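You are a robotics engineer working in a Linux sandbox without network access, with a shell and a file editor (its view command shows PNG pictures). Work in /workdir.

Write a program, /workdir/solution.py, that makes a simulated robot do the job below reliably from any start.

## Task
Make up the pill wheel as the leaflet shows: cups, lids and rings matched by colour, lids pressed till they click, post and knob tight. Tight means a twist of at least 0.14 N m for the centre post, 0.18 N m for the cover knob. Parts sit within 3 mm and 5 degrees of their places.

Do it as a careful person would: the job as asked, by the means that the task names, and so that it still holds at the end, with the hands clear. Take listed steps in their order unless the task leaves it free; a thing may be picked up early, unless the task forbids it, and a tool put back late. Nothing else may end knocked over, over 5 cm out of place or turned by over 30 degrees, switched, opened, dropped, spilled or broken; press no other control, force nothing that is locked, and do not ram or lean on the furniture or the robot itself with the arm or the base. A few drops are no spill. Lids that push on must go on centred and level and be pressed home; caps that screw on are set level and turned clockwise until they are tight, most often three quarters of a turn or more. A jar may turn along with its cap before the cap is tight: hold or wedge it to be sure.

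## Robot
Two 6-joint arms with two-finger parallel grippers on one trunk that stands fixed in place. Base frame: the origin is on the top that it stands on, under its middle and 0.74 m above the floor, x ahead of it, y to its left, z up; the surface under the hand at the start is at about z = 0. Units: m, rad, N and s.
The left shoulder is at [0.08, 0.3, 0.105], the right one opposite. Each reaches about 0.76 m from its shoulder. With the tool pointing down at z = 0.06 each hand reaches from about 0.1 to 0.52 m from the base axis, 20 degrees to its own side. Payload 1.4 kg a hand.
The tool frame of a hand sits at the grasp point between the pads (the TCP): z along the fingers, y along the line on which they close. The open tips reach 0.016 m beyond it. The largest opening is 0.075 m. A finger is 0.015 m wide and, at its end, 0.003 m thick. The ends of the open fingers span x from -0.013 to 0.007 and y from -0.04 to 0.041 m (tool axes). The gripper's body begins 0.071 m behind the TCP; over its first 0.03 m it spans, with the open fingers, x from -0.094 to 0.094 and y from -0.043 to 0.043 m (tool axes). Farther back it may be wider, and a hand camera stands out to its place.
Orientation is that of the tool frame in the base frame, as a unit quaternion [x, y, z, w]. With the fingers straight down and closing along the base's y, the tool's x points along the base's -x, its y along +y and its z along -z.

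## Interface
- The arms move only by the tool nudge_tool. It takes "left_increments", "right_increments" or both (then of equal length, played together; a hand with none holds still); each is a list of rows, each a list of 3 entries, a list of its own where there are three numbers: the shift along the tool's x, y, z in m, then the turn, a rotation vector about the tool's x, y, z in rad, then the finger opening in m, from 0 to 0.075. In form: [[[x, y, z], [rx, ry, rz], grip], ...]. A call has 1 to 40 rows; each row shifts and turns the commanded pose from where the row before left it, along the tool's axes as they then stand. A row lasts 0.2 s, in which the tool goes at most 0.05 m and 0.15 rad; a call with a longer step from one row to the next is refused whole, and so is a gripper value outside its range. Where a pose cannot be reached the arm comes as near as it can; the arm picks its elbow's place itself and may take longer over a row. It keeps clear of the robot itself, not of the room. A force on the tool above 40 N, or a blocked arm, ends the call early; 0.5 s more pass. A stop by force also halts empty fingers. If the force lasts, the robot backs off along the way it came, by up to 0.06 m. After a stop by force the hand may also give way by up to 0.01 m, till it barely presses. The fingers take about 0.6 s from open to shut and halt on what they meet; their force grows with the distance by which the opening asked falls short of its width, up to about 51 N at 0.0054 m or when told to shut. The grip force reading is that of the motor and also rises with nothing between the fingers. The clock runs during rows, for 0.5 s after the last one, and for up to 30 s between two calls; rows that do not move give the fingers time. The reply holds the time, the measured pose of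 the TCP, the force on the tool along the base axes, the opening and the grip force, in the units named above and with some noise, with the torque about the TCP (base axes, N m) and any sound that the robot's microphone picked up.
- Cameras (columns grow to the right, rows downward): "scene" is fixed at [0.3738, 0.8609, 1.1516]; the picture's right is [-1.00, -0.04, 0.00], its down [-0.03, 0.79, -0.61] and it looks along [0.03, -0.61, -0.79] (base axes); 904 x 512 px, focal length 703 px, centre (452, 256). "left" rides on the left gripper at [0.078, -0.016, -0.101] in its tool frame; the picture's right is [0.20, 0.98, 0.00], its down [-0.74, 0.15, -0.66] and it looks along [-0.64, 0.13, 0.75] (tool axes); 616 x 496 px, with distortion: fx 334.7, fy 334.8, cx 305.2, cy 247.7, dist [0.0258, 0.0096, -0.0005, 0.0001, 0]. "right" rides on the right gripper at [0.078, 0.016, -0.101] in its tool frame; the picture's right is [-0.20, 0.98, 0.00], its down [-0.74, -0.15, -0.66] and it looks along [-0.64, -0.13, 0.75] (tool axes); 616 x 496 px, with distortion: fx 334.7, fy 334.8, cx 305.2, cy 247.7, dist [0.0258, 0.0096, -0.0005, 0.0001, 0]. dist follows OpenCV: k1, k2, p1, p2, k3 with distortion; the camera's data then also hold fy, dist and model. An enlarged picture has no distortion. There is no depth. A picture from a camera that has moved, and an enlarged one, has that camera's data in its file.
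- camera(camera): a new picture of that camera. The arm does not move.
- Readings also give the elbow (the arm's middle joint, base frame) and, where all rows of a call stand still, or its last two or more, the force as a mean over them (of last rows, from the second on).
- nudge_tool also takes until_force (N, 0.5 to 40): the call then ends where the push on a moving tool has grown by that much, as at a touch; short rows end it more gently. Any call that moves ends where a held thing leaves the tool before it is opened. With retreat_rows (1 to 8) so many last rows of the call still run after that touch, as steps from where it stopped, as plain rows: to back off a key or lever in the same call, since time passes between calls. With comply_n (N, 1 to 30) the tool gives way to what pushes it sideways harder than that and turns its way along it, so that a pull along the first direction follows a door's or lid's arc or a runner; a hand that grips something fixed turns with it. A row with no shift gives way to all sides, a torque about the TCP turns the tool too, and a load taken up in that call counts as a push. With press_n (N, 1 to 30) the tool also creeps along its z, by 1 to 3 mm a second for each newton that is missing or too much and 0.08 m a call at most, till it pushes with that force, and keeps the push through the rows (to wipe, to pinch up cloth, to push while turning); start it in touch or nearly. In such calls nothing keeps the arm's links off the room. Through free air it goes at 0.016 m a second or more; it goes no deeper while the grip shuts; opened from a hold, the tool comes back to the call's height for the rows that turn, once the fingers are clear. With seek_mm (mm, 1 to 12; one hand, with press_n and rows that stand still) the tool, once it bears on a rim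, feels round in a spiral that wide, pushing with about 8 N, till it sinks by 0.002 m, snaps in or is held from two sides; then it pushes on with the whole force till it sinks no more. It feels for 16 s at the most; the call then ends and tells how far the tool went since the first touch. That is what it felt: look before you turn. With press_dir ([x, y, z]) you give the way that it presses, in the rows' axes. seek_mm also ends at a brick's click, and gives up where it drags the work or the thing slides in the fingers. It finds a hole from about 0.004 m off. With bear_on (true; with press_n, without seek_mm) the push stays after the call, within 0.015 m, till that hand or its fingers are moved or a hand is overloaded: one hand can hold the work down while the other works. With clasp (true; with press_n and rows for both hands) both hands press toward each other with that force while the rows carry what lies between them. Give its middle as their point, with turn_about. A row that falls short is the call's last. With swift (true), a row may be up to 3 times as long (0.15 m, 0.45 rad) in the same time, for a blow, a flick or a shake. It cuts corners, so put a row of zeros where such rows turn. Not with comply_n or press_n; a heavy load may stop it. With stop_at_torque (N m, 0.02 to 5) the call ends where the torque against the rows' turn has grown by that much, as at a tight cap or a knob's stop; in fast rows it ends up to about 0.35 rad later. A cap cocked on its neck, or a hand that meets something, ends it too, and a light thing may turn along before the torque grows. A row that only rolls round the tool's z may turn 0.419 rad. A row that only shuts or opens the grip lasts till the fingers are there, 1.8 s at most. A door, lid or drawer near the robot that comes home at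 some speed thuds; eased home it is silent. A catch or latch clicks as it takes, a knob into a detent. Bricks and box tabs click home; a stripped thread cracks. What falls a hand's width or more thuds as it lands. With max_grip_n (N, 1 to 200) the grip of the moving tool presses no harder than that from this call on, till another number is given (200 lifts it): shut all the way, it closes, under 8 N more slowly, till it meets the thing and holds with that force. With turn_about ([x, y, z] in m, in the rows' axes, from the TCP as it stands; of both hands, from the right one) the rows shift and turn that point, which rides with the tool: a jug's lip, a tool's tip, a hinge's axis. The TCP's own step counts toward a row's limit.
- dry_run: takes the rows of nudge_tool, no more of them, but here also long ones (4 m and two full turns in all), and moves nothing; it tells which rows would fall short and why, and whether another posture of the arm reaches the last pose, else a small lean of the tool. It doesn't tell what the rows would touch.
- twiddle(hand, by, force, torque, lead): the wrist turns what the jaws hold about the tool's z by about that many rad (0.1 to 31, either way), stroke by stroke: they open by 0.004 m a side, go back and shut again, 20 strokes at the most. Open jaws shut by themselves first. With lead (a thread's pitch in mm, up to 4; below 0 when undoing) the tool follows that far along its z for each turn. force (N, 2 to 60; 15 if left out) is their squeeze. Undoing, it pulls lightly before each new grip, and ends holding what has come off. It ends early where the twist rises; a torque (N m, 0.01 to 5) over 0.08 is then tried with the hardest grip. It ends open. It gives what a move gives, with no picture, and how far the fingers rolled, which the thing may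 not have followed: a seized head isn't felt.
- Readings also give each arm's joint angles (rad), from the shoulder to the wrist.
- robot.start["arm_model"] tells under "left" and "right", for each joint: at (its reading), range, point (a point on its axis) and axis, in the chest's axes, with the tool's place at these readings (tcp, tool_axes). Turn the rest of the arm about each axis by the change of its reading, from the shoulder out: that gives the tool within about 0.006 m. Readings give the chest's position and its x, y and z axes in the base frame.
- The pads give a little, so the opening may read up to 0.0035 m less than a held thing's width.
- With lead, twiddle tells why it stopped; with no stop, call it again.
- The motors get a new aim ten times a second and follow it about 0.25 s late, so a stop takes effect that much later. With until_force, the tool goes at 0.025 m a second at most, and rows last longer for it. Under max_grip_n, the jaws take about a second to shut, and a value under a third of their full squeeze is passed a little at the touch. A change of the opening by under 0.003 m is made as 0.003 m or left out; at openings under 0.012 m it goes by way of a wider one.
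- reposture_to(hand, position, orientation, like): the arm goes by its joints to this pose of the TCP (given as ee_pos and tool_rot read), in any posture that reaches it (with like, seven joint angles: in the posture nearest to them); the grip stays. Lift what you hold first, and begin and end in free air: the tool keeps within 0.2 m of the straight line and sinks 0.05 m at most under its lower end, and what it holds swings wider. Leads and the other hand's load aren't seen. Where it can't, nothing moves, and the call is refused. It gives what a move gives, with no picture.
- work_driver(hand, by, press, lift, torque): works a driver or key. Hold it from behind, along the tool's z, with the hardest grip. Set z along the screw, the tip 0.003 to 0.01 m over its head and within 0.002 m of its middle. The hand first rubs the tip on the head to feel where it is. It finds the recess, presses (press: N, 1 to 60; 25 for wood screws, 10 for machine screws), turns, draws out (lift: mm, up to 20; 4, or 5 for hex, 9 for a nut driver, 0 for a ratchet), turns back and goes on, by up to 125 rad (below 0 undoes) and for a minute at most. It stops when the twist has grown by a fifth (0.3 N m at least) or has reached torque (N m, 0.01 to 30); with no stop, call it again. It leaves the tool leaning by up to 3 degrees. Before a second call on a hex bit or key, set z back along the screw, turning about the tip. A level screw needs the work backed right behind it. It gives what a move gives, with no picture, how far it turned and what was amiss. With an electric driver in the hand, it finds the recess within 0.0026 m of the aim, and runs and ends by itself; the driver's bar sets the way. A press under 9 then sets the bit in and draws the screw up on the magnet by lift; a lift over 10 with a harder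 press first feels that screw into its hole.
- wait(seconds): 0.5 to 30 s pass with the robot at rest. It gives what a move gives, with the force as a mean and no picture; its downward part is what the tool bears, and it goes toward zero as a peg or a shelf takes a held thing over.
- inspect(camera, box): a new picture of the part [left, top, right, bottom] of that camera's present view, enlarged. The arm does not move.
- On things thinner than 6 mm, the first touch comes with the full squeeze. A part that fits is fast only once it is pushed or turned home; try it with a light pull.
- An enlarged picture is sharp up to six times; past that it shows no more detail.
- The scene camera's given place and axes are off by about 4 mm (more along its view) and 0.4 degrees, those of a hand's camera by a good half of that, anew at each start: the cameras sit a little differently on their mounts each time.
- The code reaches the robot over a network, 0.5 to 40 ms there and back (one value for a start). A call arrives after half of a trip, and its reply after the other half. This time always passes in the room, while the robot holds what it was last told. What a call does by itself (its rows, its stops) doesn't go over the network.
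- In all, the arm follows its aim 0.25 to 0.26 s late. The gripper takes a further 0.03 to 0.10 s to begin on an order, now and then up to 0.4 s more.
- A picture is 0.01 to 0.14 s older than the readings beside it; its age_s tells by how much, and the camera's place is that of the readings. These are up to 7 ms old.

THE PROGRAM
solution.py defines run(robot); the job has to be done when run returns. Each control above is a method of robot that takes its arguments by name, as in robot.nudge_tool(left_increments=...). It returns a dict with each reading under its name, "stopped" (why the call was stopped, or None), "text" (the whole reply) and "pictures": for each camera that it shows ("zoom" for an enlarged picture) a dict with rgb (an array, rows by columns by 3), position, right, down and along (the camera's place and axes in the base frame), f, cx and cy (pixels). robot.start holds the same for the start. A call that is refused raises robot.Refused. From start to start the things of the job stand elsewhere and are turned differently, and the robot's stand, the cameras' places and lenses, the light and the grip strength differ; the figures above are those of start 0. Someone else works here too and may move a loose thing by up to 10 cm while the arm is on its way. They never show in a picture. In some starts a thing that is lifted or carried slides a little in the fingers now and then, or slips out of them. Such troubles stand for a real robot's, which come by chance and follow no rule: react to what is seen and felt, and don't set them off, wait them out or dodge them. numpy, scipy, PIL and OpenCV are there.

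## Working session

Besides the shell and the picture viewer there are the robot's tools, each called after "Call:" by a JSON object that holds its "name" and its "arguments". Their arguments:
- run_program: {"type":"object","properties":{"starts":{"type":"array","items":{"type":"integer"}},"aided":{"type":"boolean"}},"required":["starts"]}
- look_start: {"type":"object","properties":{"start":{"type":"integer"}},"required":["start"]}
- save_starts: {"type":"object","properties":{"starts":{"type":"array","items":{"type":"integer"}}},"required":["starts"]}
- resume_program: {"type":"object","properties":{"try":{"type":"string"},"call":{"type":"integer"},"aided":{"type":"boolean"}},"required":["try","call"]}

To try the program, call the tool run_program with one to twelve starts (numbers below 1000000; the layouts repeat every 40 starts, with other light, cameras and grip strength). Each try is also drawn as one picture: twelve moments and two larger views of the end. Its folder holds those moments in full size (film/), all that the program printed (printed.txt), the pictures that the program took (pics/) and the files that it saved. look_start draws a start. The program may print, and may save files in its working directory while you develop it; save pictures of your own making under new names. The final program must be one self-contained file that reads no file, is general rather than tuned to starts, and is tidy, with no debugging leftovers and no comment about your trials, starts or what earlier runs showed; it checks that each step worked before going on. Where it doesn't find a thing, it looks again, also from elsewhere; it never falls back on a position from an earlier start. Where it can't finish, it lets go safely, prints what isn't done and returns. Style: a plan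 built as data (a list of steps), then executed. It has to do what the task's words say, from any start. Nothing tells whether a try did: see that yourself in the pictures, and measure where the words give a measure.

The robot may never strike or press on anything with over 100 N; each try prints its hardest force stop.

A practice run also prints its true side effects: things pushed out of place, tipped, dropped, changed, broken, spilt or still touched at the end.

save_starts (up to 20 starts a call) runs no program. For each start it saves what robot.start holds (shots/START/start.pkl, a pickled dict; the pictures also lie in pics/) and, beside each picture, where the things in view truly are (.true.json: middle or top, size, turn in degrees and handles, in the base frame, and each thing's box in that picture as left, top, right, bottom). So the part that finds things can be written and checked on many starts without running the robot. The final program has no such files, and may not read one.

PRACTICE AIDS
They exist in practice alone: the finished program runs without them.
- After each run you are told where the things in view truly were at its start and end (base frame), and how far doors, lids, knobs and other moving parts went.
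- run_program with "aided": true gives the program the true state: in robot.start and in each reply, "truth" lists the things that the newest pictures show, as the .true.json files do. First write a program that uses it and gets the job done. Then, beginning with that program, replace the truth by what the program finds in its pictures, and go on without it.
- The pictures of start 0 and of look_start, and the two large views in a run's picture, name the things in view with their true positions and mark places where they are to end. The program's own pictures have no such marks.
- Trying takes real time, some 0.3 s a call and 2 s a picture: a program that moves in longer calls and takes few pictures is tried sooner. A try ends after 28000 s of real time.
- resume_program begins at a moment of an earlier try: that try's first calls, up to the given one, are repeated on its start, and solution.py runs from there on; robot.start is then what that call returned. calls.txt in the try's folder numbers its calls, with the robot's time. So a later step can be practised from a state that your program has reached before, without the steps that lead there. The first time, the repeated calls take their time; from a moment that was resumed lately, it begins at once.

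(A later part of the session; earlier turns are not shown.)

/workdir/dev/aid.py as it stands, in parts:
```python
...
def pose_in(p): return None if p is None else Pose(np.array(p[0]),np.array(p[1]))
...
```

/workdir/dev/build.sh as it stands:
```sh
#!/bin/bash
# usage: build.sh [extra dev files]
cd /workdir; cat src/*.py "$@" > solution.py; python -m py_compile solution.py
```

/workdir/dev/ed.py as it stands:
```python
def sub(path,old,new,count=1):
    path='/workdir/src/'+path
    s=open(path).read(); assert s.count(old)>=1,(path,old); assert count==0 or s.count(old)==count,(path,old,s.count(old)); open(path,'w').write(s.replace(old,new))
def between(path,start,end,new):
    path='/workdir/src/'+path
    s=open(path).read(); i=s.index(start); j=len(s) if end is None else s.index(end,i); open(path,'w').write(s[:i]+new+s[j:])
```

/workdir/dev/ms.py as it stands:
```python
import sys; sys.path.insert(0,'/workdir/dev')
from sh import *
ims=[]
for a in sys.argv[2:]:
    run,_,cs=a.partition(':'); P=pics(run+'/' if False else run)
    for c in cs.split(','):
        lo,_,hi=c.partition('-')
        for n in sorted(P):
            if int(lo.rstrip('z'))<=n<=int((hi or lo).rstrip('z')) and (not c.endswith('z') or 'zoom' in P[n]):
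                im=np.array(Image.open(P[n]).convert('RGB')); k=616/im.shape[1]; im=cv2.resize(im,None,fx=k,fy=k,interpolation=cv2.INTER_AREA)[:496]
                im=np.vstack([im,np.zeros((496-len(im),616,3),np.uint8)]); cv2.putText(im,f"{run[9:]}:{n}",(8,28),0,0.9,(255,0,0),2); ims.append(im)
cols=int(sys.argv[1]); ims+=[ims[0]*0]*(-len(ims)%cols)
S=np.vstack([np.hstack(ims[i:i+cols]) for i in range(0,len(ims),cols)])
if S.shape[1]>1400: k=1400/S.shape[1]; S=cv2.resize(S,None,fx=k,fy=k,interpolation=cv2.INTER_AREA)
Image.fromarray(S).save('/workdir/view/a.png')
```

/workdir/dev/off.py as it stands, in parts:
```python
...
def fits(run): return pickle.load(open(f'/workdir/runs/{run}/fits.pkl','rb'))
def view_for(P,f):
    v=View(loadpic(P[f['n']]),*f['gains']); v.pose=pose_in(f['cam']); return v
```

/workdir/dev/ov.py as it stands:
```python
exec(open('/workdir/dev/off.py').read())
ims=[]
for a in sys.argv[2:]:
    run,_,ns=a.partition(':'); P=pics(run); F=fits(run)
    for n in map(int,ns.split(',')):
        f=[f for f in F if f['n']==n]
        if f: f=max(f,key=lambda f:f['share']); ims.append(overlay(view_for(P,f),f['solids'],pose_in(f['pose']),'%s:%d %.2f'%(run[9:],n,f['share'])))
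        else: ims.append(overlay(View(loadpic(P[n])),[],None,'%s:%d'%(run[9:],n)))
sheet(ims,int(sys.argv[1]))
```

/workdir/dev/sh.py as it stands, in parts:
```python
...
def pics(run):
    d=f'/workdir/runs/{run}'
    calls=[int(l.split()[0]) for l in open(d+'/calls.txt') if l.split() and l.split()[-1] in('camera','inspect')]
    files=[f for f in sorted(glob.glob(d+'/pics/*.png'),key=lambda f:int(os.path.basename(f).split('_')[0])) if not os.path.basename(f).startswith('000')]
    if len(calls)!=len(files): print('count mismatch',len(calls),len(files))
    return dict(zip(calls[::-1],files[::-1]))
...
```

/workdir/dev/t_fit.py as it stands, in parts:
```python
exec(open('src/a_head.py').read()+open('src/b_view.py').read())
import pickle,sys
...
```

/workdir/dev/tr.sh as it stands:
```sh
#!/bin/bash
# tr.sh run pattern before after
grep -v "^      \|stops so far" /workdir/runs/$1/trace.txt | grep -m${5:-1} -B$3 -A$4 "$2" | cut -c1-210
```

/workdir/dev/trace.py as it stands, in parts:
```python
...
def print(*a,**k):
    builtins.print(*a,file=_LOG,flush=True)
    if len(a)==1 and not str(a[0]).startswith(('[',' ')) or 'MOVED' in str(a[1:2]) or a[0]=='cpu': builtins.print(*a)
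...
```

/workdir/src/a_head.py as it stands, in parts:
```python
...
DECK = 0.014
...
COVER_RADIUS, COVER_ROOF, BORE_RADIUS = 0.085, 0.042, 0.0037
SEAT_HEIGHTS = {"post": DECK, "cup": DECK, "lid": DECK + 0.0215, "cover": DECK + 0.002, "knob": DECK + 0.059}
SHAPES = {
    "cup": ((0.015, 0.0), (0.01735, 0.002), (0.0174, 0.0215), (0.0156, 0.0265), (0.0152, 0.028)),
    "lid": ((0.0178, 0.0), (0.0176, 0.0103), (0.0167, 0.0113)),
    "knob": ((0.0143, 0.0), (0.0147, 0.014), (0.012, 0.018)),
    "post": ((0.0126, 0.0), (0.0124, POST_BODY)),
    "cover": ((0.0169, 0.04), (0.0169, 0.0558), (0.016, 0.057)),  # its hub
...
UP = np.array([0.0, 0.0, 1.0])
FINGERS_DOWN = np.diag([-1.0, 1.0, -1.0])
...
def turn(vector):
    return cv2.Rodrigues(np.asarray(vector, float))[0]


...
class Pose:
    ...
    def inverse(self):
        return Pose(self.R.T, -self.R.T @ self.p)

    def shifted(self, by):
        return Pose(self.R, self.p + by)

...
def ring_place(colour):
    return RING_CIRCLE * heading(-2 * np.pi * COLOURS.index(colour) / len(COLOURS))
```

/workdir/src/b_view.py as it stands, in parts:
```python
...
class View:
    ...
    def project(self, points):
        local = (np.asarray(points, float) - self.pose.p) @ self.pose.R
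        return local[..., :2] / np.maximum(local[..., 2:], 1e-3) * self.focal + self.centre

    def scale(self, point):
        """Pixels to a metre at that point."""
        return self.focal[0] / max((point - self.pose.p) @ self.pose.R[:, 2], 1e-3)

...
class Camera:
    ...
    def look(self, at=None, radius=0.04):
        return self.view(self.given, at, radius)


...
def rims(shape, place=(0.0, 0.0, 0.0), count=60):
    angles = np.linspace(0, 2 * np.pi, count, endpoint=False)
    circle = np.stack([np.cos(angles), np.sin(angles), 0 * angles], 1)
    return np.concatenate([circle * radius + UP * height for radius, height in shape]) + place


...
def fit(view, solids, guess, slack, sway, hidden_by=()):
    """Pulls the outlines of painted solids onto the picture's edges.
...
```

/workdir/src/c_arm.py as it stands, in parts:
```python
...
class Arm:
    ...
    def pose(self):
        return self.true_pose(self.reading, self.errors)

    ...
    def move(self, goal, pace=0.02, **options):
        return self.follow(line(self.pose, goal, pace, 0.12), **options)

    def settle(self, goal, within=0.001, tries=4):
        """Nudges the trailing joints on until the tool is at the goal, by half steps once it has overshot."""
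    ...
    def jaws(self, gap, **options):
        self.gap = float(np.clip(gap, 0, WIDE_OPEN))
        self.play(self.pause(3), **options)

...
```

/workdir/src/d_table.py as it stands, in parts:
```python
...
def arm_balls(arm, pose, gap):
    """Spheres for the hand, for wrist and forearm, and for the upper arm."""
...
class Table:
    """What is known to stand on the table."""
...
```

```bash
cd /workdir; cp -r src old/src_035; ls runs/035_start2000 | grep -v "^ck_"; dev/tr.sh 035_start2008 "held thing left" 6 22; echo; dev/tr.sh 035_start2008 "yellow lid does not" 10 32; echo; dev/tr.sh 035_start2002 "not get down" 4 8
```

```text
calls.txt
film
film.png
fits.pkl
pics
printed.txt
solution.py
trace.txt
[ 404  517.3s] place green cup
[ 406  517.3s]  take left green cup (0.9563 0.0000 0.0000)
[ 409  523.9s]     -> pin green cup shift [-2.84  5.18  2.89] share 0.91 hollow 0.50
[ 414  528.9s]     -> lower gap 10 res 0.43 [[0,0,-1],[1,1,1],[-1,-2,-2],[1,-1,2],[0,0,-1]]
[ 417  533.0s]    -> green cup: off [ -1.91  15.75 -13.1 ] tilt 0/2 open 0.0343 seen [ 1.05 -0.29 -1.97]
[ 417  533.0s]  set_on green cup
[ 420  536.5s]    stopped: stopped in row 7 (left hand): the held thing left the tool; the commanded pose is now the measured one
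put the green cup in its ring: the left arm stopped in row 7 (left hand): the held thing left the tool; the commanded pose is now the measured one
[ 420  536.5s] recover
[ 423  540.2s]  find_all None
[ 423  540.2s]   search [0.3  0.55 0.11]
[ 425  540.2s]    -> missing []
[ 425  540.2s] place green cup
[ 427  540.2s]  take left green cup (1.0681 0.0000 0.0000)
[ 430  544.4s]     -> pin green cup shift [-3.94  5.24  3.25] share 0.91 hollow 0.48
[ 435  549.2s]     -> lower gap 10 res 0.42 [[1,0,1],[0,0,0],[0,0,0],[1,1,0],[-1,0,1]]
[ 438  553.2s]    -> green cup: off [-2.46 15.3  -3.76] tilt 0/1 open 0.0343 seen [ 1.11 -0.25 -2.21]
[ 438  553.2s]  set_on green cup
[ 442  560.4s]     -> hold bad
put the green cup in its ring: the green cup has slid in the fingers
[ 442  560.4s] recover
[ 444  562.8s]  set_down left P[0. 0. 0.]t0
[ 453  579.5s] place green cup
[ 455  579.5s]  take left green cup (1.0292 0.0000 0.0000)
[ 458  582.0s]     -> pin green cup shift [-0.9   0.52  3.12] share 0.91 hollow 0.49
[ 464  587.8s]     -> lower gap 10 res 0.44 [[0,1,4],[-1,0,-1],[1,-1,0],[0,0,0],[0,-1,0],[1,0,1]]
[ 467  591.6s]    -> green cup: off [ -1.17  15.9  -12.88] tilt 0/2 open 0.0334 seen [ 1.23 -0.15 -2.  ]
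[ 467  591.6s]  set_on green cup
[ 484  609.9s]     -> touch green cup [0.6 0. ] at [-0.53  0.04  0.35]

[ 627  750.7s]     -> lower gap 10 res 0.47 [[0,-1,2],[-1,-1,0],[0,0,0],[0,0,-2],[0,0,-2],[2,0,1],[-1,0,0]]
[ 630  754.5s]    -> yellow lid: off [ -1.2    9.01 -16.27] tilt 0/0 open 0.0352 seen [ 0.09 -0.16 -0.24]
[ 630  754.5s]  set_on yellow lid
[ 642  763.7s]     -> touch yellow lid [0.6 0. ] at [ 0.35 -0.12  3.89]
[ 651  770.9s]     -> touch yellow lid [1.8 0. ] at [ 1.61 -0.54  3.99]
[ 659  777.3s]     -> touch yellow lid [-0.6  0. ] at [ 3.35 -0.38  6.76]
[ 668  784.4s]     -> touch yellow lid [0.6 1.2] at [1.93 0.33 4.61]
[ 679  793.8s]     -> touch yellow lid [ 0.6 -1.2] at [ 3.82 -0.67  6.18]
[ 690  802.8s]     -> touch yellow lid [0.6 0. ] at [ 2.83 -0.81  4.58]
[ 692  803.9s]     -> hold bad
set the yellow lid on: the yellow lid does not go into its place
[ 692  803.9s] recover
[ 694  806.3s]  set_down left P[0. 0. 0.]t0
[ 703  818.4s] place yellow lid
[ 705  818.4s]  take left yellow lid (-1.2124 0.0000 0.0000)
[ 708  820.6s]     -> pin yellow lid shift [ 0.98 -4.52  2.37] share 1.00 hollow 0.99
[ 713  825.6s]     -> lower gap 10 res 0.46 [[1,0,3],[-1,0,-1],[0,0,1],[0,0,0],[1,0,0]]
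[ 716  829.4s]    -> yellow lid: off [ -0.72   8.29 -12.13] tilt 0/0 open 0.0352 seen [-0.04 -0.15 -0.05]
[ 716  829.4s]  set_on yellow lid
[ 730  840.6s]     -> touch yellow lid [0.6 0. ] at [0.55 0.03 4.16]
[ 732  841.8s]     -> hold bad
set the yellow lid on: the yellow lid does not go into its place
[ 732  841.8s] recover
[ 734  844.1s]  set_down left P[0. 0. 0.]t0
[ 743  856.2s] place yellow lid
[ 745  856.2s]  take left yellow lid (-1.2120 0.0000 0.0000)
[ 748  858.4s]     -> pin yellow lid shift [ 0.09 -2.96  2.25] share 1.00 hollow 0.99
[ 752  862.5s]     -> lower gap 10 res 0.46 [[1,0,5],[0,0,-2],[1,0,0],[-1,0,0]]
[ 755  866.5s]    -> yellow lid: off [ -0.4    8.75 -11.25] tilt 0/1 open 0.0352 seen [ 0.01 -0.12 -0.11]
[ 755  866.5s]  set_on yellow lid
[ 770  878.8s]     -> touch yellow lid [0.6 0. ] at [1.01 0.34 4.03]
[ 780  886.9s]     -> touch yellow lid [1.8 0. ] at [ 1.2  -0.61  4.05]
[ 795  900.0s]     -> touch yellow lid [-0.6  0. ] at [ 1.32 -1.24  3.88]
[ 804  907.1s]     -> touch yellow lid [0.6 1.2] at [ 2.76 -0.1   5.1 ]
[ 813  914.3s]     -> touch yellow lid [ 0.6 -1.2] at [ 5.71 -0.46  7.4 ]
[ 827  926.4s]     -> touch yellow lid [0.6 0. ] at [ 3.8  -0.78  5.94]
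[ 836  933.6s]     -> touch yellow lid [3. 0.] at [3.4  0.11 3.56]
[ 841  937.0s]    -> height 1.6 truth [[0.037, 0.048], 0]
[ 841  937.0s] press_home yellow lid
[ 841  937.0s]  place yellow lid
[ 850  947.7s]     heard: snap
[ 850  947.7s]    -> press 16 moved [ 0.48 -0.59  7.39] F [1.5, -1.8, 13.2] yaw -40
[ 855  951.5s]    -> height 2.1 truth [[0.036, 0.047], 0]

[ 158  138.3s]    -> post: [398.97 -50.64  12.94] truth None 54.708494961357346 None
[ 159  138.3s]  take left post (0.9548 -0.6800 0.0000)
[ 162  143.3s]     -> pin post shift [-4.45  1.79  0.34] share 0.81 hollow 0.97
[ 171  151.6s]     -> lower gap 10 res 0.29 [[6,-2,-5],[0,2,1],[-4,0,2],[-2,0,2],[-1,1,4],[-5,2,11],[-4,3,10],[-4,3,10],[-4,3,9]]
set the post on: the hand does not get down to the post
[ 171  151.6s] recover
[ 173  154.6s] place post
[ 174  154.6s]  examine_post
[ 178  159.9s]    -> post: off [12.38  2.98  0.01] tilt 90/90 54.53030862153202 55.0
[ 179  159.9s]  take left post (4.0933 0.8000 0.0000)
[ 182  164.0s]     -> pin post shift [-3.39 -0.19  1.29] share 0.80 hollow 0.66
[ 191  172.4s]     -> lower gap 10 res 0.27 [[0,0,2],[1,0,1],[1,-1,0],[-2,1,-2],[-1,2,-1],[5,-3,4],[-2,0,-3],[-3,0,-2],[-2,2,-2]]
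[ 194  175.6s]    -> post: off [  9.87   2.87 -17.7 ] tilt 90/90 open 0.025 seen [ 1.04  0.22 -0.58]
```

```bash
cd /workdir && cat > /tmp/t.py <<'EOF'
import glob,sys,numpy as np
for run in sys.argv[1:]:
    S=sorted(((eval(open(f).read()),f.split('ck_')[1][:-4]) for f in glob.glob(f'/workdir/runs/{run}/ck_*')),key=lambda s:s[0]['n'])
    p0=np.array(S[0][0]['wheel'][1]); a=lambda s:np.degrees(np.arctan2(s['wheel'][0][1][0],s['wheel'][0][0][0]))
    print(run,' '.join('%s:%d,%d,%.0f°'%(k[:2]+k[-3:],*((np.array(s['wheel'][1])-p0)[:2]*1000).round(),a(s)-a(S[0][0])) for s,k in S))
EOF
python /tmp/t.py 035_start2000 035_start2004 035_start2012 035_start2009; grep "stroke" runs/035_start2000/trace.txt | cut -c1-150
```

```text
035_start2000 poost:0,0,0° orcup:-25,-21,-20° picup:-24,-20,-20° blcup:-24,-20,-20° recup:-24,-21,-20° pucup:-23,-20,-20° yecup:-25,-20,-20° grcup:-25,-21,-20° pulid:-24,-20,-20° yelid:-23,-19,-20° bllid:-23,-20,-20° relid:-24,-21,-20° pilid:-24,-20,-20° orlid:-24,-20,-20° grlid:-23,-20,-20° cover:-23,-21,-20° knnob:-24,-22,-20°
035_start2004 poost:0,0,0° blcup:-22,-20,-18° picup:-21,-19,-18° recup:-21,-20,-18° orcup:-21,-19,-18° yecup:-20,-19,-18° grcup:-20,-19,-18° pucup:-22,-19,-18° pulid:-22,-20,-18° bllid:-20,-19,-18° yelid:-20,-20,-18° relid:-20,-19,-18° pilid:-21,-18,-18° grlid:-20,-21,-18° orlid:-20,-20,-18° cover:-20,-21,-18° knnob:-21,-22,-18°
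035_start2012 poost:0,0,0° orcup:-11,-13,348° grcup:-12,-13,348° blcup:-12,-14,348° picup:-11,-13,348° pucup:-12,-13,348° yecup:-11,-13,348° recup:-11,-13,348° yelid:-11,-13,348° pulid:-12,-14,348° relid:-12,-14,348° pilid:-12,-14,348° bllid:-12,-14,348° orlid:-11,-13,348° grlid:-12,-14,348° cover:-12,-14,348° knnob:-11,-14,348°
035_start2009 poost:0,0,0° orcup:1,-1,-3° blcup:0,0,-3° recup:1,-2,-3° picup:1,-1,-3° pucup:1,-1,-3° grcup:1,-1,-3° yecup:2,0,-3° yelid:1,-1,-3° relid:1,-1,-3° pilid:2,-1,-3° pulid:1,-1,-2° bllid:0,-1,-3° orlid:1,-1,-3° grlid:1,0,-3° cover:1,-1,-3° knnob:1,-2,-3°
[ 280  251.9s]    -> stroke z 55.8 -> 52.9 off 2.1 wheel 136.2 0.07 [-2.2, 1.3, 10.1] 0.0248 False
[ 288  276.2s]    -> stroke z 55.2 -> 52.2 off 7.5 wheel 134.5 -0.01 [-0.8, -1.8, 10.4] 0.0251 False
[ 296  299.6s]    -> stroke z 55.7 -> 52.7 off 3.2 wheel 130.7 0.06 [0.1, -2.2, 13.1] 0.0248 False
[ 304  321.9s]    -> stroke z 53.9 -> 50.8 off 5.3 wheel 129.4 0.04 [-2.0, -0.4, 10.6] 0.0249 False
[ 312  344.6s]    -> stroke z 55.6 -> 53.5 off 6.6 wheel 127.3 0.13 [-1.2, -1.9, 8.7] 0.0251 False
[ 320  368.0s]    -> stroke z 54.9 -> 52.3 off 5.6 wheel 123.5 0.11 [1.5, -4.6, 14.1] 0.0252 False
[ 328  387.2s]    -> stroke z 55.7 -> 55.1 off 5.0 wheel 120.8 -0.01 [-1.3, 1.1, -0.3] 0.0245 True
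[ 336  398.9s]    -> stroke z 54.9 -> 54.7 off 0.4 wheel 120.0 -0.08 [1.4, -1.4, 1.0] 0.0246 True
[1138 1216.5s]    -> stroke z 95.7 -> 91.7 off 0.6 wheel 116.9 0.11 [0.5, -2.3, 11.9] 0.029 False
[1146 1238.5s]    -> stroke z 95.2 -> 91.7 off 0.6 wheel 116.8 0.13 [1.2, -5.3, 12.9] 0.0289 False
[1155 1262.1s]    -> stroke z 96.0 -> 92.1 off 0.4 wheel 116.7 0.12 [-0.5, -0.3, 10.9] 0.0288 False
[1162 1282.2s]    -> stroke z 95.2 -> 91.5 off 0.6 wheel 116.8 0.11 [-0.3, -0.6, 11.5] 0.0287 False
[1170 1303.1s]    -> stroke z 94.3 -> 91.1 off 0.4 wheel 116.8 0.1 [-1.5, 0.6, 9.7] 0.029 False
[1178 1324.0s]    -> stroke z 94.9 -> 91.0 off 0.6 wheel 116.7 0.09 [-2.5, 1.8, 10.2] 0.029 False
[1187 1345.3s]    -> stroke z 97.9 -> 94.7 off 0.8 wheel 116.7 0.12 [0.6, -2.7, 10.4] 0.0286 False
[1194 1365.3s]    -> stroke z 94.8 -> 91.1 off 0.6 wheel 116.7 0.17 [-3.8, 0.7, 9.3] 0.0288 False
[1202 1386.8s]    -> stroke z 94.6 -> 90.5 off 1.0 wheel 116.5 0.09 [-1.5, 0.2, 11.4] 0.029 False
[1211 1409.9s]    -> stroke z 95.8 -> 91.6 off 0.2 wheel 116.7 0.21 [-0.7, -1.5, 10.6] 0.0286 False
[1219 1424.4s]    -> stroke z 95.9 -> 96.1 off 0.5 wheel 116.4 -0.07 [0.8, -2.3, 0.1] 0.0287 True
[1228 1433.8s]    -> stroke z 96.3 -> 96.4 off 0.5 wheel 117.0 -0.09 [1.9, -1.4, 1.3] 0.0284 True
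```

```bash
cd /workdir && cat > dev/touch.py <<'EOF'
import glob,re,sys
for r in sorted(sum((glob.glob(f'/workdir/runs/{a}*') for a in sys.argv[2:]),[])):
    t=open(r+'/trace.txt').read(); out=[]; last=None
    for m in re.finditer(r'touch (\w* ?%s) \[[^\]]*\] at \[([^\]]*)\]'%sys.argv[1],t):
        z=float(m.group(2).split()[2]); out.append((' ' +m.group(1)[:2] if m.group(1)!=last else '/')+'%.1f'%z); last=m.group(1)
    print(r.split('/')[-1][9:],''.join(out))
EOF
python dev/touch.py lid 034 035; python dev/touch.py cup 035;  python dev/touch.py knob 035 | tr '\n' ';'; python dev/touch.py post 035 | tr '\n' ';'; python dev/touch.py cover 035 | tr '\n' ';'
```

```text
10  pu2.7 ye3.4 bl2.1 re2.9 pi2.6 or2.8 gr0.5
1022 
1023  pu3.1 ye2.8 re2.0 or1.4 pi0.6 bl1.3 gr1.3
1026  re1.6 ye5.9/2.5 pu1.5 pi0.5 or4.8/4.8/4.6/5.3/0.8 gr1.4 bl1.3
1047  pu2.6 re2.6 ye3.3 or2.3 bl0.9 pi0.7 gr2.5
1071  ye3.5 re2.4 pu2.8 or1.7 gr1.4 bl3.8/1.4 pi1.8
1074  pu3.4 ye2.9 pi6.6/1.7 bl1.7 re1.6 or1.8 gr1.6
16  ye5.7/2.8 re3.3 pu2.6 pi1.2 gr2.1 or2.4 bl1.3
1022  ye2.8 pu3.1 or2.5 pi2.7 re0.9 bl2.1 gr1.2
1023  pu2.8 ye2.8 re1.4 or1.8 pi1.1 bl1.9 gr0.5
1071  ye3.2 re2.6 pu2.5 or2.1 gr1.9 bl0.6 pi1.3
2000  pu3.2 ye2.9 bl1.9 re2.9 pi0.7 or0.8 gr1.0
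2001  ye2.8 pu2.3 pi2.2 bl1.1 re1.8 or0.7 gr0.9
2002  ye3.6/3.5 bl2.2 pu2.0 or1.5 pi2.4 re0.8 gr1.0
2004  pu3.7/3.3 bl2.6 ye2.9 re3.3 pi0.9 gr2.1 or1.6
2005  pu2.9 bl2.8 ye3.9/6.1/6.1/3.1 pi2.2 re1.5 or0.9 gr0.0
2006  pu5.6/2.7 ye3.0 pi1.4 re1.7 or4.6/3.1 bl4.2/1.5 gr1.2
2008  ye3.9/4.0/6.8/4.6/6.2/4.6/4.2/4.0/4.0/3.9/5.1/7.4/5.9/3.6 pu2.8 pi2.5 or1.8 bl1.7 re0.9 gr0.9
2009  ye3.3 re2.5 pi2.8 pu2.7 bl1.7 or1.0 gr-0.1
2012  ye2.3 pu2.7 re2.7 pi2.4 bl2.4 or0.9 gr1.3
1022  bl3.9/0.6 pi-0.4 re0.7 or3.7 pu1.3 gr2.9 ye0.5
1023  pi-0.7 bl-0.3 or-0.5 pu-1.8 re0.0 ye2.4 gr1.2
1071  or-0.4 bl-1.1 gr-0.5 pi-0.3 pu0.2 re0.5 ye-0.1
2000  or-0.5 pi-0.8 bl6.1/4.2/-0.8 re0.1 pu-0.4 ye-0.6 gr-0.1
2001  bl0.1 or-0.3 gr-0.0 ye-0.4 pu-0.6 pi-1.2 re0.5
2002  bl-0.1 or-0.9 pi-1.2 re0.6 ye2.3 pu0.4 gr0.5
2004  bl-0.1 pi-0.9 re0.6 or-0.3 ye3.0 gr-0.8 pu-0.1
2005  bl0.1 pi-0.1 or4.0/-0.5 re0.9 pu0.4 gr0.1 ye0.5
2006  or-0.3 pi-0.9 bl4.3/0.5 gr0.7 pu-0.4 ye1.8 re1.1
2008  or-0.3 pi-1.4 bl-0.4 gr0.3 pu0.0 ye-0.1 re-0.1
2009  or-0.5 bl-0.3 re-0.2 pi0.1 pu-0.3 gr-0.7 ye-0.3
2012  or0.2 gr-0.7 bl0.1 pi-0.3 pu-0.0 ye-0.5 re1.6
1022  kn8.5/5.2;1023  kn6.9/5.4;1071  kn7.5/7.7/5.4;2000  kn7.2/5.7;2001  kn6.9/5.9;2002  kn6.3/5.7;2004  kn8.3/5.4;2005  kn7.3/5.9;2006  kn7.7/5.6;2008  kn7.6/5.3;2009  kn5.4/5.7;2012  kn8.1/5.5;1022  po11.1/5.1;1023  po8.1/5.1;1071  po9.9/5.1;2000  po9.9/5.1;2001  po9.9/5.0;2002  po9.3/5.2;2004  po11.4/5.1;2005  po10.0/5.2;2006  po8.9/11.0/5.0;2008  po12.2/5.1;2009  po9.2/5.0;2012  po11.4/5.1;1022  co-0.9;1023  co-0.8;1071  co-0.7;2000  co-0.7;2001  co-1.6;2002  co-0.8;2004  co0.2;2005  co0.9;2006  co-1.0;2008  co0.1;2009  co-0.7;2012  co-0.5;
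```

```bash
cd /workdir && python dev/ov.py 3 035_start2008:642,659,730,770,813,836
```

```text
(no output)
```

View /workdir/view/a.png

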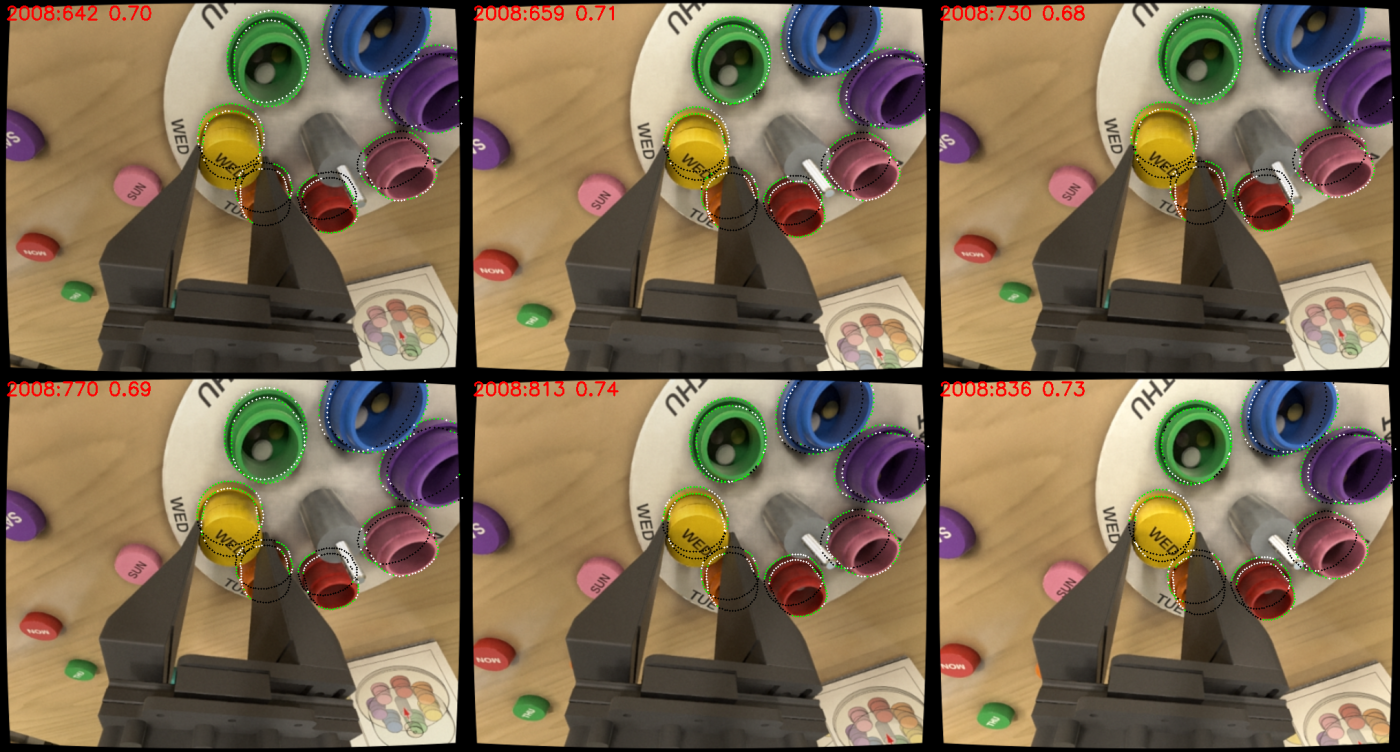

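```bash
cd /workdir && cat > dev/lidbias.py <<'EOF'
exec(open('/workdir/dev/off.py').read())
import re
D=[]
for run in sorted(os.path.basename(r) for r in glob.glob('runs/035*')):
    t=open(f'runs/{run}/trace.txt').read(); P=pics(run); F={f['n']:f for f in fits(run) if f['who'][0]=='track_wheel'}; last={}
    for m in re.finditer(r'\[ *(\d+) [^\]]*\] *-> touch (\w*) lid \[[^\]]*\] at \[([^\]]*)\]',t): last[m.group(2)]=(int(m.group(1)),float(m.group(3).split()[2]))
    for k,(c,(n,z)) in enumerate(last.items()):
        if k in (0,1,3,5,6): D.append((k,c,z,F[n],view_for(P,F[n])))
OLD=rims(SHAPES['cup'])
def trial(name,shape=None,keep=lambda q:True,sway=None):
    Z={}
    for k,c,z,f,v in D:
        sol=[(p,rims(shape)+q[0]-OLD[0] if shape and len(q)==len(OLD) else q) for p,q in f['solids'] if keep(q)]
        p,s=fit(v,sol,pose_in(f['guess']),f['slack'],f['sway'] if sway is None else np.array([sway,sway,0.08]),f['hidden']); seat=ring_place(c)+UP*0.0355
        Z.setdefault(k,[]).append((z-((p@seat)-(pose_in(f['pose'])@seat))[2]*1000,s))
    print(name,' '.join('%d: %.1f±%.1f (%.2f)'%(k,np.mean(z,0)[0],np.std(z,0)[0],np.mean(z,0)[1]) for k,z in Z.items()),flush=True)
trial('same')
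trial('stiff',sway=0.002)
trial('loose',sway=0.03)
b=SHAPES['cup'][:3]
trial('lip+r',b+((0.016,0.0265),(0.0156,0.028)))
trial('lip-r',b+((0.0152,0.0265),(0.0148,0.028)))
trial('lip+z',b+((0.0156,0.027),(0.0152,0.0285)))
trial('lip-z',b+((0.0156,0.026),(0.0152,0.0275)))
trial('low sh',b[:2]+((0.0174,0.020),(0.0156,0.0265),(0.0152,0.028)))
EOF
OMP_NUM_THREADS=1 timeout 560 python dev/lidbias.py
```

```text
same 0: 3.2±0.5 (0.70) 1: 2.7±0.3 (0.76) 3: 2.2±0.6 (0.73) 5: 1.1±0.4 (0.73) 6: 0.9±0.5 (0.79)
stiff 0: 3.2±0.4 (0.69) 1: 2.8±0.2 (0.76) 3: 2.2±0.6 (0.71) 5: 1.1±0.4 (0.72) 6: 0.8±0.6 (0.79)
loose 0: 3.1±0.6 (0.71) 1: 2.7±0.3 (0.77) 3: 2.2±0.7 (0.73) 5: 1.2±0.6 (0.74) 6: 1.0±0.6 (0.78)
lip+r 0: 3.6±0.5 (0.67) 1: 3.0±0.3 (0.74) 3: 2.2±0.6 (0.70) 5: 1.1±0.5 (0.72) 6: 0.9±0.5 (0.79)
lip-r 0: 2.8±0.4 (0.72) 1: 2.5±0.2 (0.78) 3: 2.0±0.6 (0.74) 5: 1.1±0.4 (0.74) 6: 0.9±0.5 (0.79)
lip+z 0: 3.6±0.5 (0.67) 1: 2.9±0.4 (0.74) 3: 2.3±0.6 (0.71) 5: 1.1±0.5 (0.72) 6: 0.9±0.5 (0.79)
lip-z 0: 2.8±0.4 (0.72) 1: 2.5±0.2 (0.78) 3: 2.0±0.6 (0.74) 5: 1.1±0.4 (0.74) 6: 0.9±0.5 (0.79)
low sh 0: 3.1±0.5 (0.69) 1: 2.7±0.3 (0.75) 3: 2.1±0.5 (0.73) 5: 1.1±0.4 (0.74) 6: 0.9±0.5 (0.79)
```

```bash
cd /workdir && python - <<'EOF'
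s=open('dev/lidbias.py').read()
s=s[:s.index("def trial")]+'''
LID=rims(SHAPES['lid'])
def trial(name,shapes=None,lidz=0.0):
    Z={}
    for k,c,z,f,v in D:
        sol=[]
        for p,q in f['solids']:
            if shapes and len(q)==len(OLD): sol+=[(p,rims(s)+q[0]-OLD[0]) for s in shapes]
            elif len(q)==len(LID): sol.append((p,q+UP*lidz))
            else: sol.append((p,q))
        p,s=fit(v,sol,pose_in(f['guess']),f['slack'],f['sway'],f['hidden']); seat=ring_place(c)+UP*0.0355
        d=(p@seat)-(pose_in(f['pose'])@seat); tx=(v.pose.p-p@seat)*[1,1,0]; tx/=np.linalg.norm(tx)
        Z.setdefault(k,[]).append((z-d[2]*1000,s,d@tx*1000))
    print(name,' '.join('%d: %.1f±%.1f (%.2f) x%.1f'%(k,np.mean(z,0)[0],np.std(z,0)[0],np.mean(z,0)[1],np.mean(z,0)[2]) for k,z in Z.items()),flush=True)
b=SHAPES['cup'][:3]
trial('two152',[b,((0.0152,0.015),(0.0152,0.028))])
trial('two148',[b,((0.0148,0.015),(0.0148,0.028))],0.0004)
trial('hull145',[b+((0.0145,0.028),)],0.0004)
trial('hull140',[b+((0.014,0.028),)],0.0007)
'''
open('dev/lidbias.py','w').write(s)
EOF
OMP_NUM_THREADS=1 timeout 560 python dev/lidbias.py; cat dev/crop.py
```

```text
two152 0: 3.1±0.4 (0.72) x-0.0 1: 2.8±0.3 (0.77) x-0.1 3: 2.2±0.6 (0.72) x-0.1 5: 1.2±0.5 (0.73) x-0.0 6: 0.9±0.5 (0.79) x-0.0
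two148 0: 2.7±0.4 (0.73) x-0.0 1: 2.6±0.3 (0.80) x-0.0 3: 2.2±0.5 (0.76) x-0.0 5: 1.5±0.4 (0.75) x-0.0 6: 1.3±0.5 (0.80) x-0.1
hull145 0: 2.5±0.4 (0.72) x0.1 1: 2.4±0.2 (0.80) x0.1 3: 2.1±0.5 (0.77) x0.0 5: 1.4±0.4 (0.76) x-0.0 6: 1.3±0.5 (0.80) x-0.1
hull140 0: 2.3±0.4 (0.72) x0.1 1: 2.2±0.2 (0.80) x0.1 3: 2.1±0.5 (0.78) x0.0 5: 1.6±0.4 (0.76) x-0.1 6: 1.5±0.5 (0.80) x-0.1
import sys; sys.path.insert(0,'/workdir/dev')
from sh import *
# crop.py run cols n:x,y,half ...
P=pics(sys.argv[1]); cols=int(sys.argv[2]); ims=[]
for a in sys.argv[3:]:
    n,_,b=a.partition(':'); x,y,h=map(int,b.split(','))
    im=Image.open(P[int(n)]).convert('RGB').crop((x-h,y-h,x+h,y+h)).resize((440,440),Image.BICUBIC); im=np.array(im)
    cv2.putText(im,n,(8,28),0,0.9,(255,0,0),2); ims.append(im)
ims+=[ims[0]*0]*(-len(ims)%cols)
Image.fromarray(np.vstack([np.hstack(ims[i:i+cols]) for i in range(0,len(ims),cols)])).save('/workdir/view/a.png')
```

```bash
cd /workdir && cat > dev/cupshape.py <<'EOF'
exec(open('/workdir/dev/off.py').read())
OLD=rims(SHAPES['cup']); D=[]
for run in sorted(os.path.basename(r) for r in glob.glob('runs/035*')):
    P=pics(run)
    for f in fits(run):
        if len(f['solids'])==1 and len(f['solids'][0][1])==len(OLD) and f['share']>0.4:
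            who='take' if f['who'][:2]==['pinpoint','take'] else f['who'][0]
            if who in('take','seen_in_hand','height_on_axis') and f['n']%2: D.append((who,f,view_for(P,f)))
b=SHAPES['cup'][:3]
for name,shape in [('old',SHAPES['cup']),('150',b+((0.015,0.028),)),('146',b+((0.0146,0.028),)),('146b',b+((0.0152,0.0265),(0.0146,0.028),)),('142',b+((0.0142,0.028),))]:
    Z={}
    for who,f,v in D:
        p,s=fit(v,[(f['solids'][0][0],rims(shape))],pose_in(f['guess']),f['slack'],f['sway'],f['hidden'])
        Z.setdefault(who,[]).append((p.p[2]*1000 if who=='take' else (p.p[2]-f['guess'][1][2])*1000,s))
    print(name,' '.join('%s: %.1f±%.1f (%.3f)'%(k[:6],np.mean(z,0)[0],np.std(z,0)[0],np.mean(z,0)[1]) for k,z in Z.items()),flush=True)
EOF
OMP_NUM_THREADS=1 timeout 560 python dev/cupshape.py
```

```text
old 
150 
146 
146b 
142 
```

```bash
cd /workdir && sed -i "s/            who='take' if/            f['who']=[w for w in f['who'] if w!='locate']; who='take' if/" dev/cupshape.py && OMP_NUM_THREADS=1 timeout 560 python dev/cupshape.py
```

```text
old seen_i: -1.1±1.5 (0.841) height: -0.2±0.6 (0.875) take: 1.7±2.1 (0.951)
150 seen_i: -1.4±1.4 (0.849) height: 0.2±0.6 (0.913) take: 2.3±2.1 (0.969)
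146 seen_i: -2.1±1.5 (0.865) height: 0.9±0.6 (0.942) take: 3.4±2.2 (0.970)
146b seen_i: -2.1±1.4 (0.864) height: 0.9±0.6 (0.943) take: 3.4±2.2 (0.971)
142 seen_i: -2.8±1.5 (0.862) height: 1.4±0.6 (0.918) take: 4.1±2.2 (0.950)
```

```bash
cd /workdir && cat > /tmp/e.py <<'EOF'
import sys; sys.path.insert(0,'/workdir/dev')
from ed import *
sub('a_head.py','(0.0174, 0.0215), (0.0156, 0.0265), (0.0152, 0.028)),','(0.0174, 0.0215), (0.015, 0.028)),')
sub('a_head.py','"lid": DECK + 0.0215,','"lid": DECK + 0.022,')
EOF
python /tmp/e.py; sed -n 1,21p runs/035_start2002/trace.txt | cut -c1-170 | grep -v " cup:"; ls runs/035_start2002/film; python dev/ms.py 3 035_start2002:158-178; grep -h "take .* post (.* -0\.[67]" runs/*/trace.txt | wc -l;  grep -A3 "take .* post (.* -0\.[67]" runs/03*/trace.txt | grep "lower\|take" | cut -c6-200
```

```text
[   0    0.0s] look_round None
[  30   19.7s]   -> wheel (array([406.39, 175.53,   0.78]), 135) ([0.396, 0.17, 0.013], -225.0) leaflet (array([459.8 , -78.25,   0.  ]), 137)
       post: [396.35 -50.63  13.08] truth None
       red lid: off [ 8.51  3.58 -0.09] tilt 0/0
       orange lid: off [7.57 4.2  0.18] tilt 0/0
       yellow lid: off [8.41 5.66 0.21] tilt 0/0
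       green lid: off [7.83 3.53 0.33] tilt 0/0
       blue lid: None truth [0.108, 0.027, 0.006]
       purple lid: off [8.8  4.32 0.27] tilt 0/0
       pink lid: off [ 9.75  3.89 -0.06] tilt 0/0
       cover: None truth [0.714, 0.23, 0.029]
       knob: [343.51 -78.51  -0.01] truth None
[  32   19.7s] calibrate left [0.41 0.18 0.  ]
[  37   30.5s]    -> scatter 0.16 8
00_0s.png
01_38s.png
02_110s.png
03_155s.png
04_327s.png
05_474s.png
06_604s.png
07_725s.png
08_877s.png
09_1021s.png
10_1291s.png
11_1378s.png
2
034_start10/trace.txt:[ 252  283.5s]  take left post (1.4145 -0.7500 0.0000)
034_start10/trace.txt-[ 263  294.9s]     -> lower gap 10 res 0.25 [[-1,0,1],[1,-1,-1],[1,-1,1],[0,2,1],[-2,2,5],[-2,2,5],[-2,2,5],[-2,2,4]]
035_start2002/trace.txt:[ 159  138.3s]  take left post (0.9548 -0.6800 0.0000)
035_start2002/trace.txt-[ 171  151.6s]     -> lower gap 10 res 0.29 [[6,-2,-5],[0,2,1],[-4,0,2],[-2,0,2],[-1,1,4],[-5,2,11],[-4,3,10],[-4,3,10],[-4,3,9]]
```

View /workdir/view/a.png

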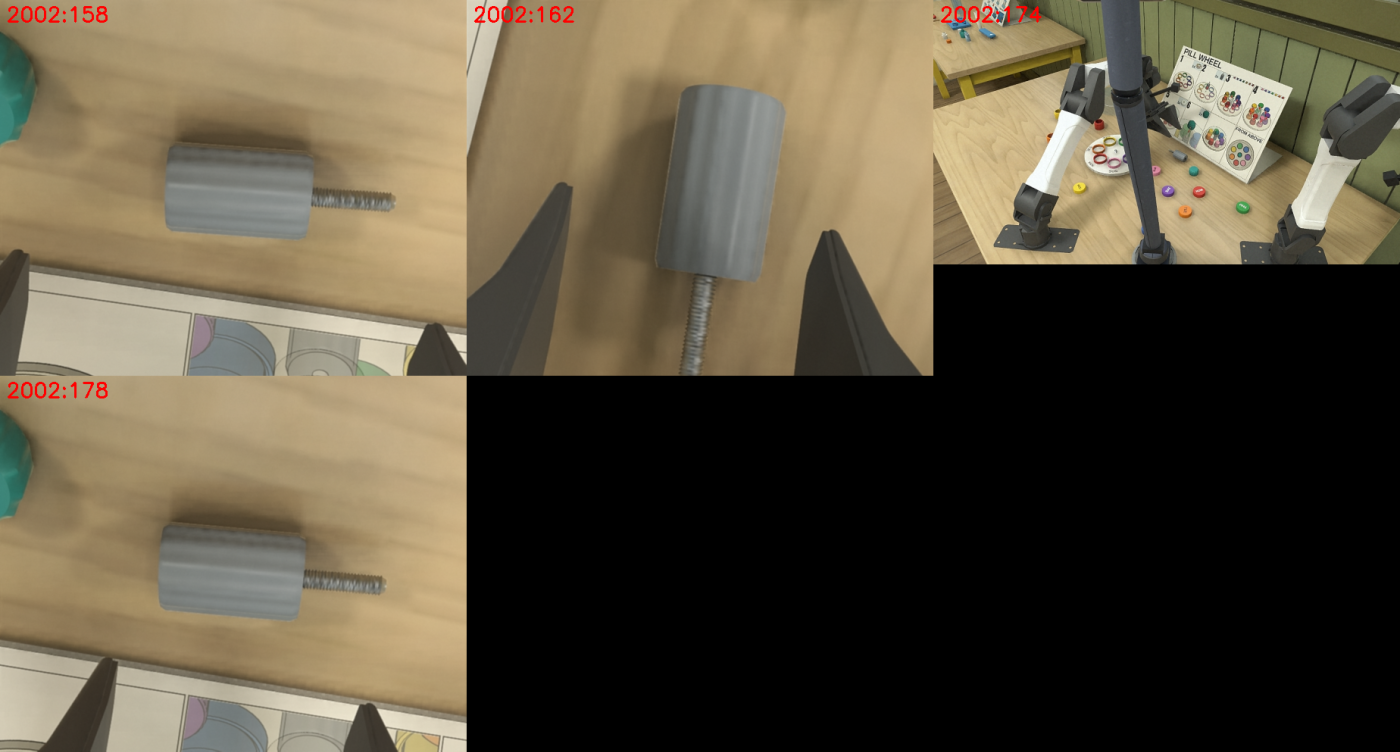

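```bash
cd /workdir && cat > dev/x_side.py <<'EOF'
def run(robot):
    from PIL import Image
    table=Table(robot); arm=table.left; ims=[]
    arm.jaws(0.045)
    for R in (turn([-0.85,0,0])@FINGERS_DOWN if False else turn([0.9,0,0])@FINGERS_DOWN, turn([0.9,0,0])@turn([0,0,1.57])@FINGERS_DOWN):
        goal=Pose(R,np.array([0.37,0.30,0.2]))
        arm.move(arm.pose.shifted(UP*0.03)); arm.move(goal); arm.settle(goal)
        v=table.scene.look(arm.pose@[-0.01,0,-0.07],0.125); im=cv2.resize((v.rgb**0.6*255).astype(np.uint8),None,fx=1.4,fy=1.4)
        print(arm.pose.inverse()@v.pose.p)
        for *m,r in arm_balls(arm,arm.pose,arm.opening)[0]:
            cv2.circle(im,(v.project(m)*1.4).astype(int).tolist(),int(r*v.scale(m)*1.4),(0,255,0),1)
        for c in itertools.product((-0.094,0.094),(-0.043,0.043),(-0.071,-0.101)): cv2.circle(im,(v.project(arm.pose@c)*1.4).astype(int).tolist(),4,(255,0,0),-1)
        ims.append(im)
    Image.fromarray(np.vstack(ims)).save('side.png')
EOF
dev/build.sh dev/x_side.py
```

```text
(no output)
```

Call:
{"name": "run_program", "arguments": {"starts": [0], "aided": true}}

```text
start 0: the program ran to its end; ended at 23 s after 15 calls; force stops 0; side effects: none; picture: runs/036_start0/film.png
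truly, at the start (base frame, m): pill wheel base middle [0.361, 0.046, 0.013], turned -134.0 degrees; red pill cup middle [0.532, 0.105, 0.014], turned -10.0 degrees; orange pill cup middle [0.333, 0.292, 0.014], turned -5.0 degrees; yellow pill cup middle [0.605, 0.163, 0.014], turned 164.0 degrees; green pill cup middle [0.633, 0.308, 0.014], turned 148.0 degrees; blue pill cup middle [0.474, 0.235, 0.014], turned -65.0 degrees; purple pill cup middle [0.585, 0.255, 0.014], turned 137.0 degrees; pink pill cup middle [0.457, 0.307, 0.014], turned -65.0 degrees; clear cover middle [0.72, 0.077, 0.029], turned -127.0 degrees; red cup lid middle [0.125, -0.125, 0.006], turned 78.0 degrees; orange cup lid middle [0.232, -0.157, 0.006], turned -112.0 degrees; yellow cup lid middle [0.215, -0.062, 0.006], turned -154.0 degrees; green cup lid middle [0.179, -0.199, 0.006], turned 177.0 degrees; blue cup lid middle [0.001, -0.113, 0.006], turned -1.0 degrees; pink cup lid middle [0.27, -0.096, 0.006], turned -39.0 degrees; centre post middle [0.436, -0.104, 0.013], turned 63.0 degrees
truly, at the end (base frame, m): pill wheel base middle [0.361, 0.046, 0.013], turned -134.0 degrees; red pill cup middle [0.532, 0.105, 0.014], turned -10.0 degrees; orange pill cup middle [0.333, 0.292, 0.014], turned -5.0 degrees; yellow pill cup middle [0.605, 0.163, 0.014], turned 164.0 degrees; green pill cup middle [0.633, 0.308, 0.014], turned 148.0 degrees; blue pill cup middle [0.474, 0.235, 0.014], turned -65.0 degrees; purple pill cup middle [0.585, 0.255, 0.014], turned 137.0 degrees; pink pill cup middle [0.457, 0.307, 0.014], turned -65.0 degrees; clear cover middle [0.72, 0.077, 0.029], turned -127.0 degrees; orange cup lid middle [0.232, -0.157, 0.006], turned -112.0 degrees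; yellow cup lid middle [0.215, -0.062, 0.006], turned -154.0 degrees; green cup lid middle [0.179, -0.199, 0.006], turned 177.0 degrees; blue cup lid middle [0.001, -0.113, 0.006], turned -1.0 degrees; purple cup lid middle [0.145, -0.01, 0.006], turned -43.0 degrees; pink cup lid middle [0.27, -0.096, 0.006], turned -39.0 degrees; centre post middle [0.436, -0.104, 0.013], turned 63.0 degrees
[-0.29521778  1.07280911 -0.27509528]
[-1.06666018 -0.27042562 -0.25221152]
```

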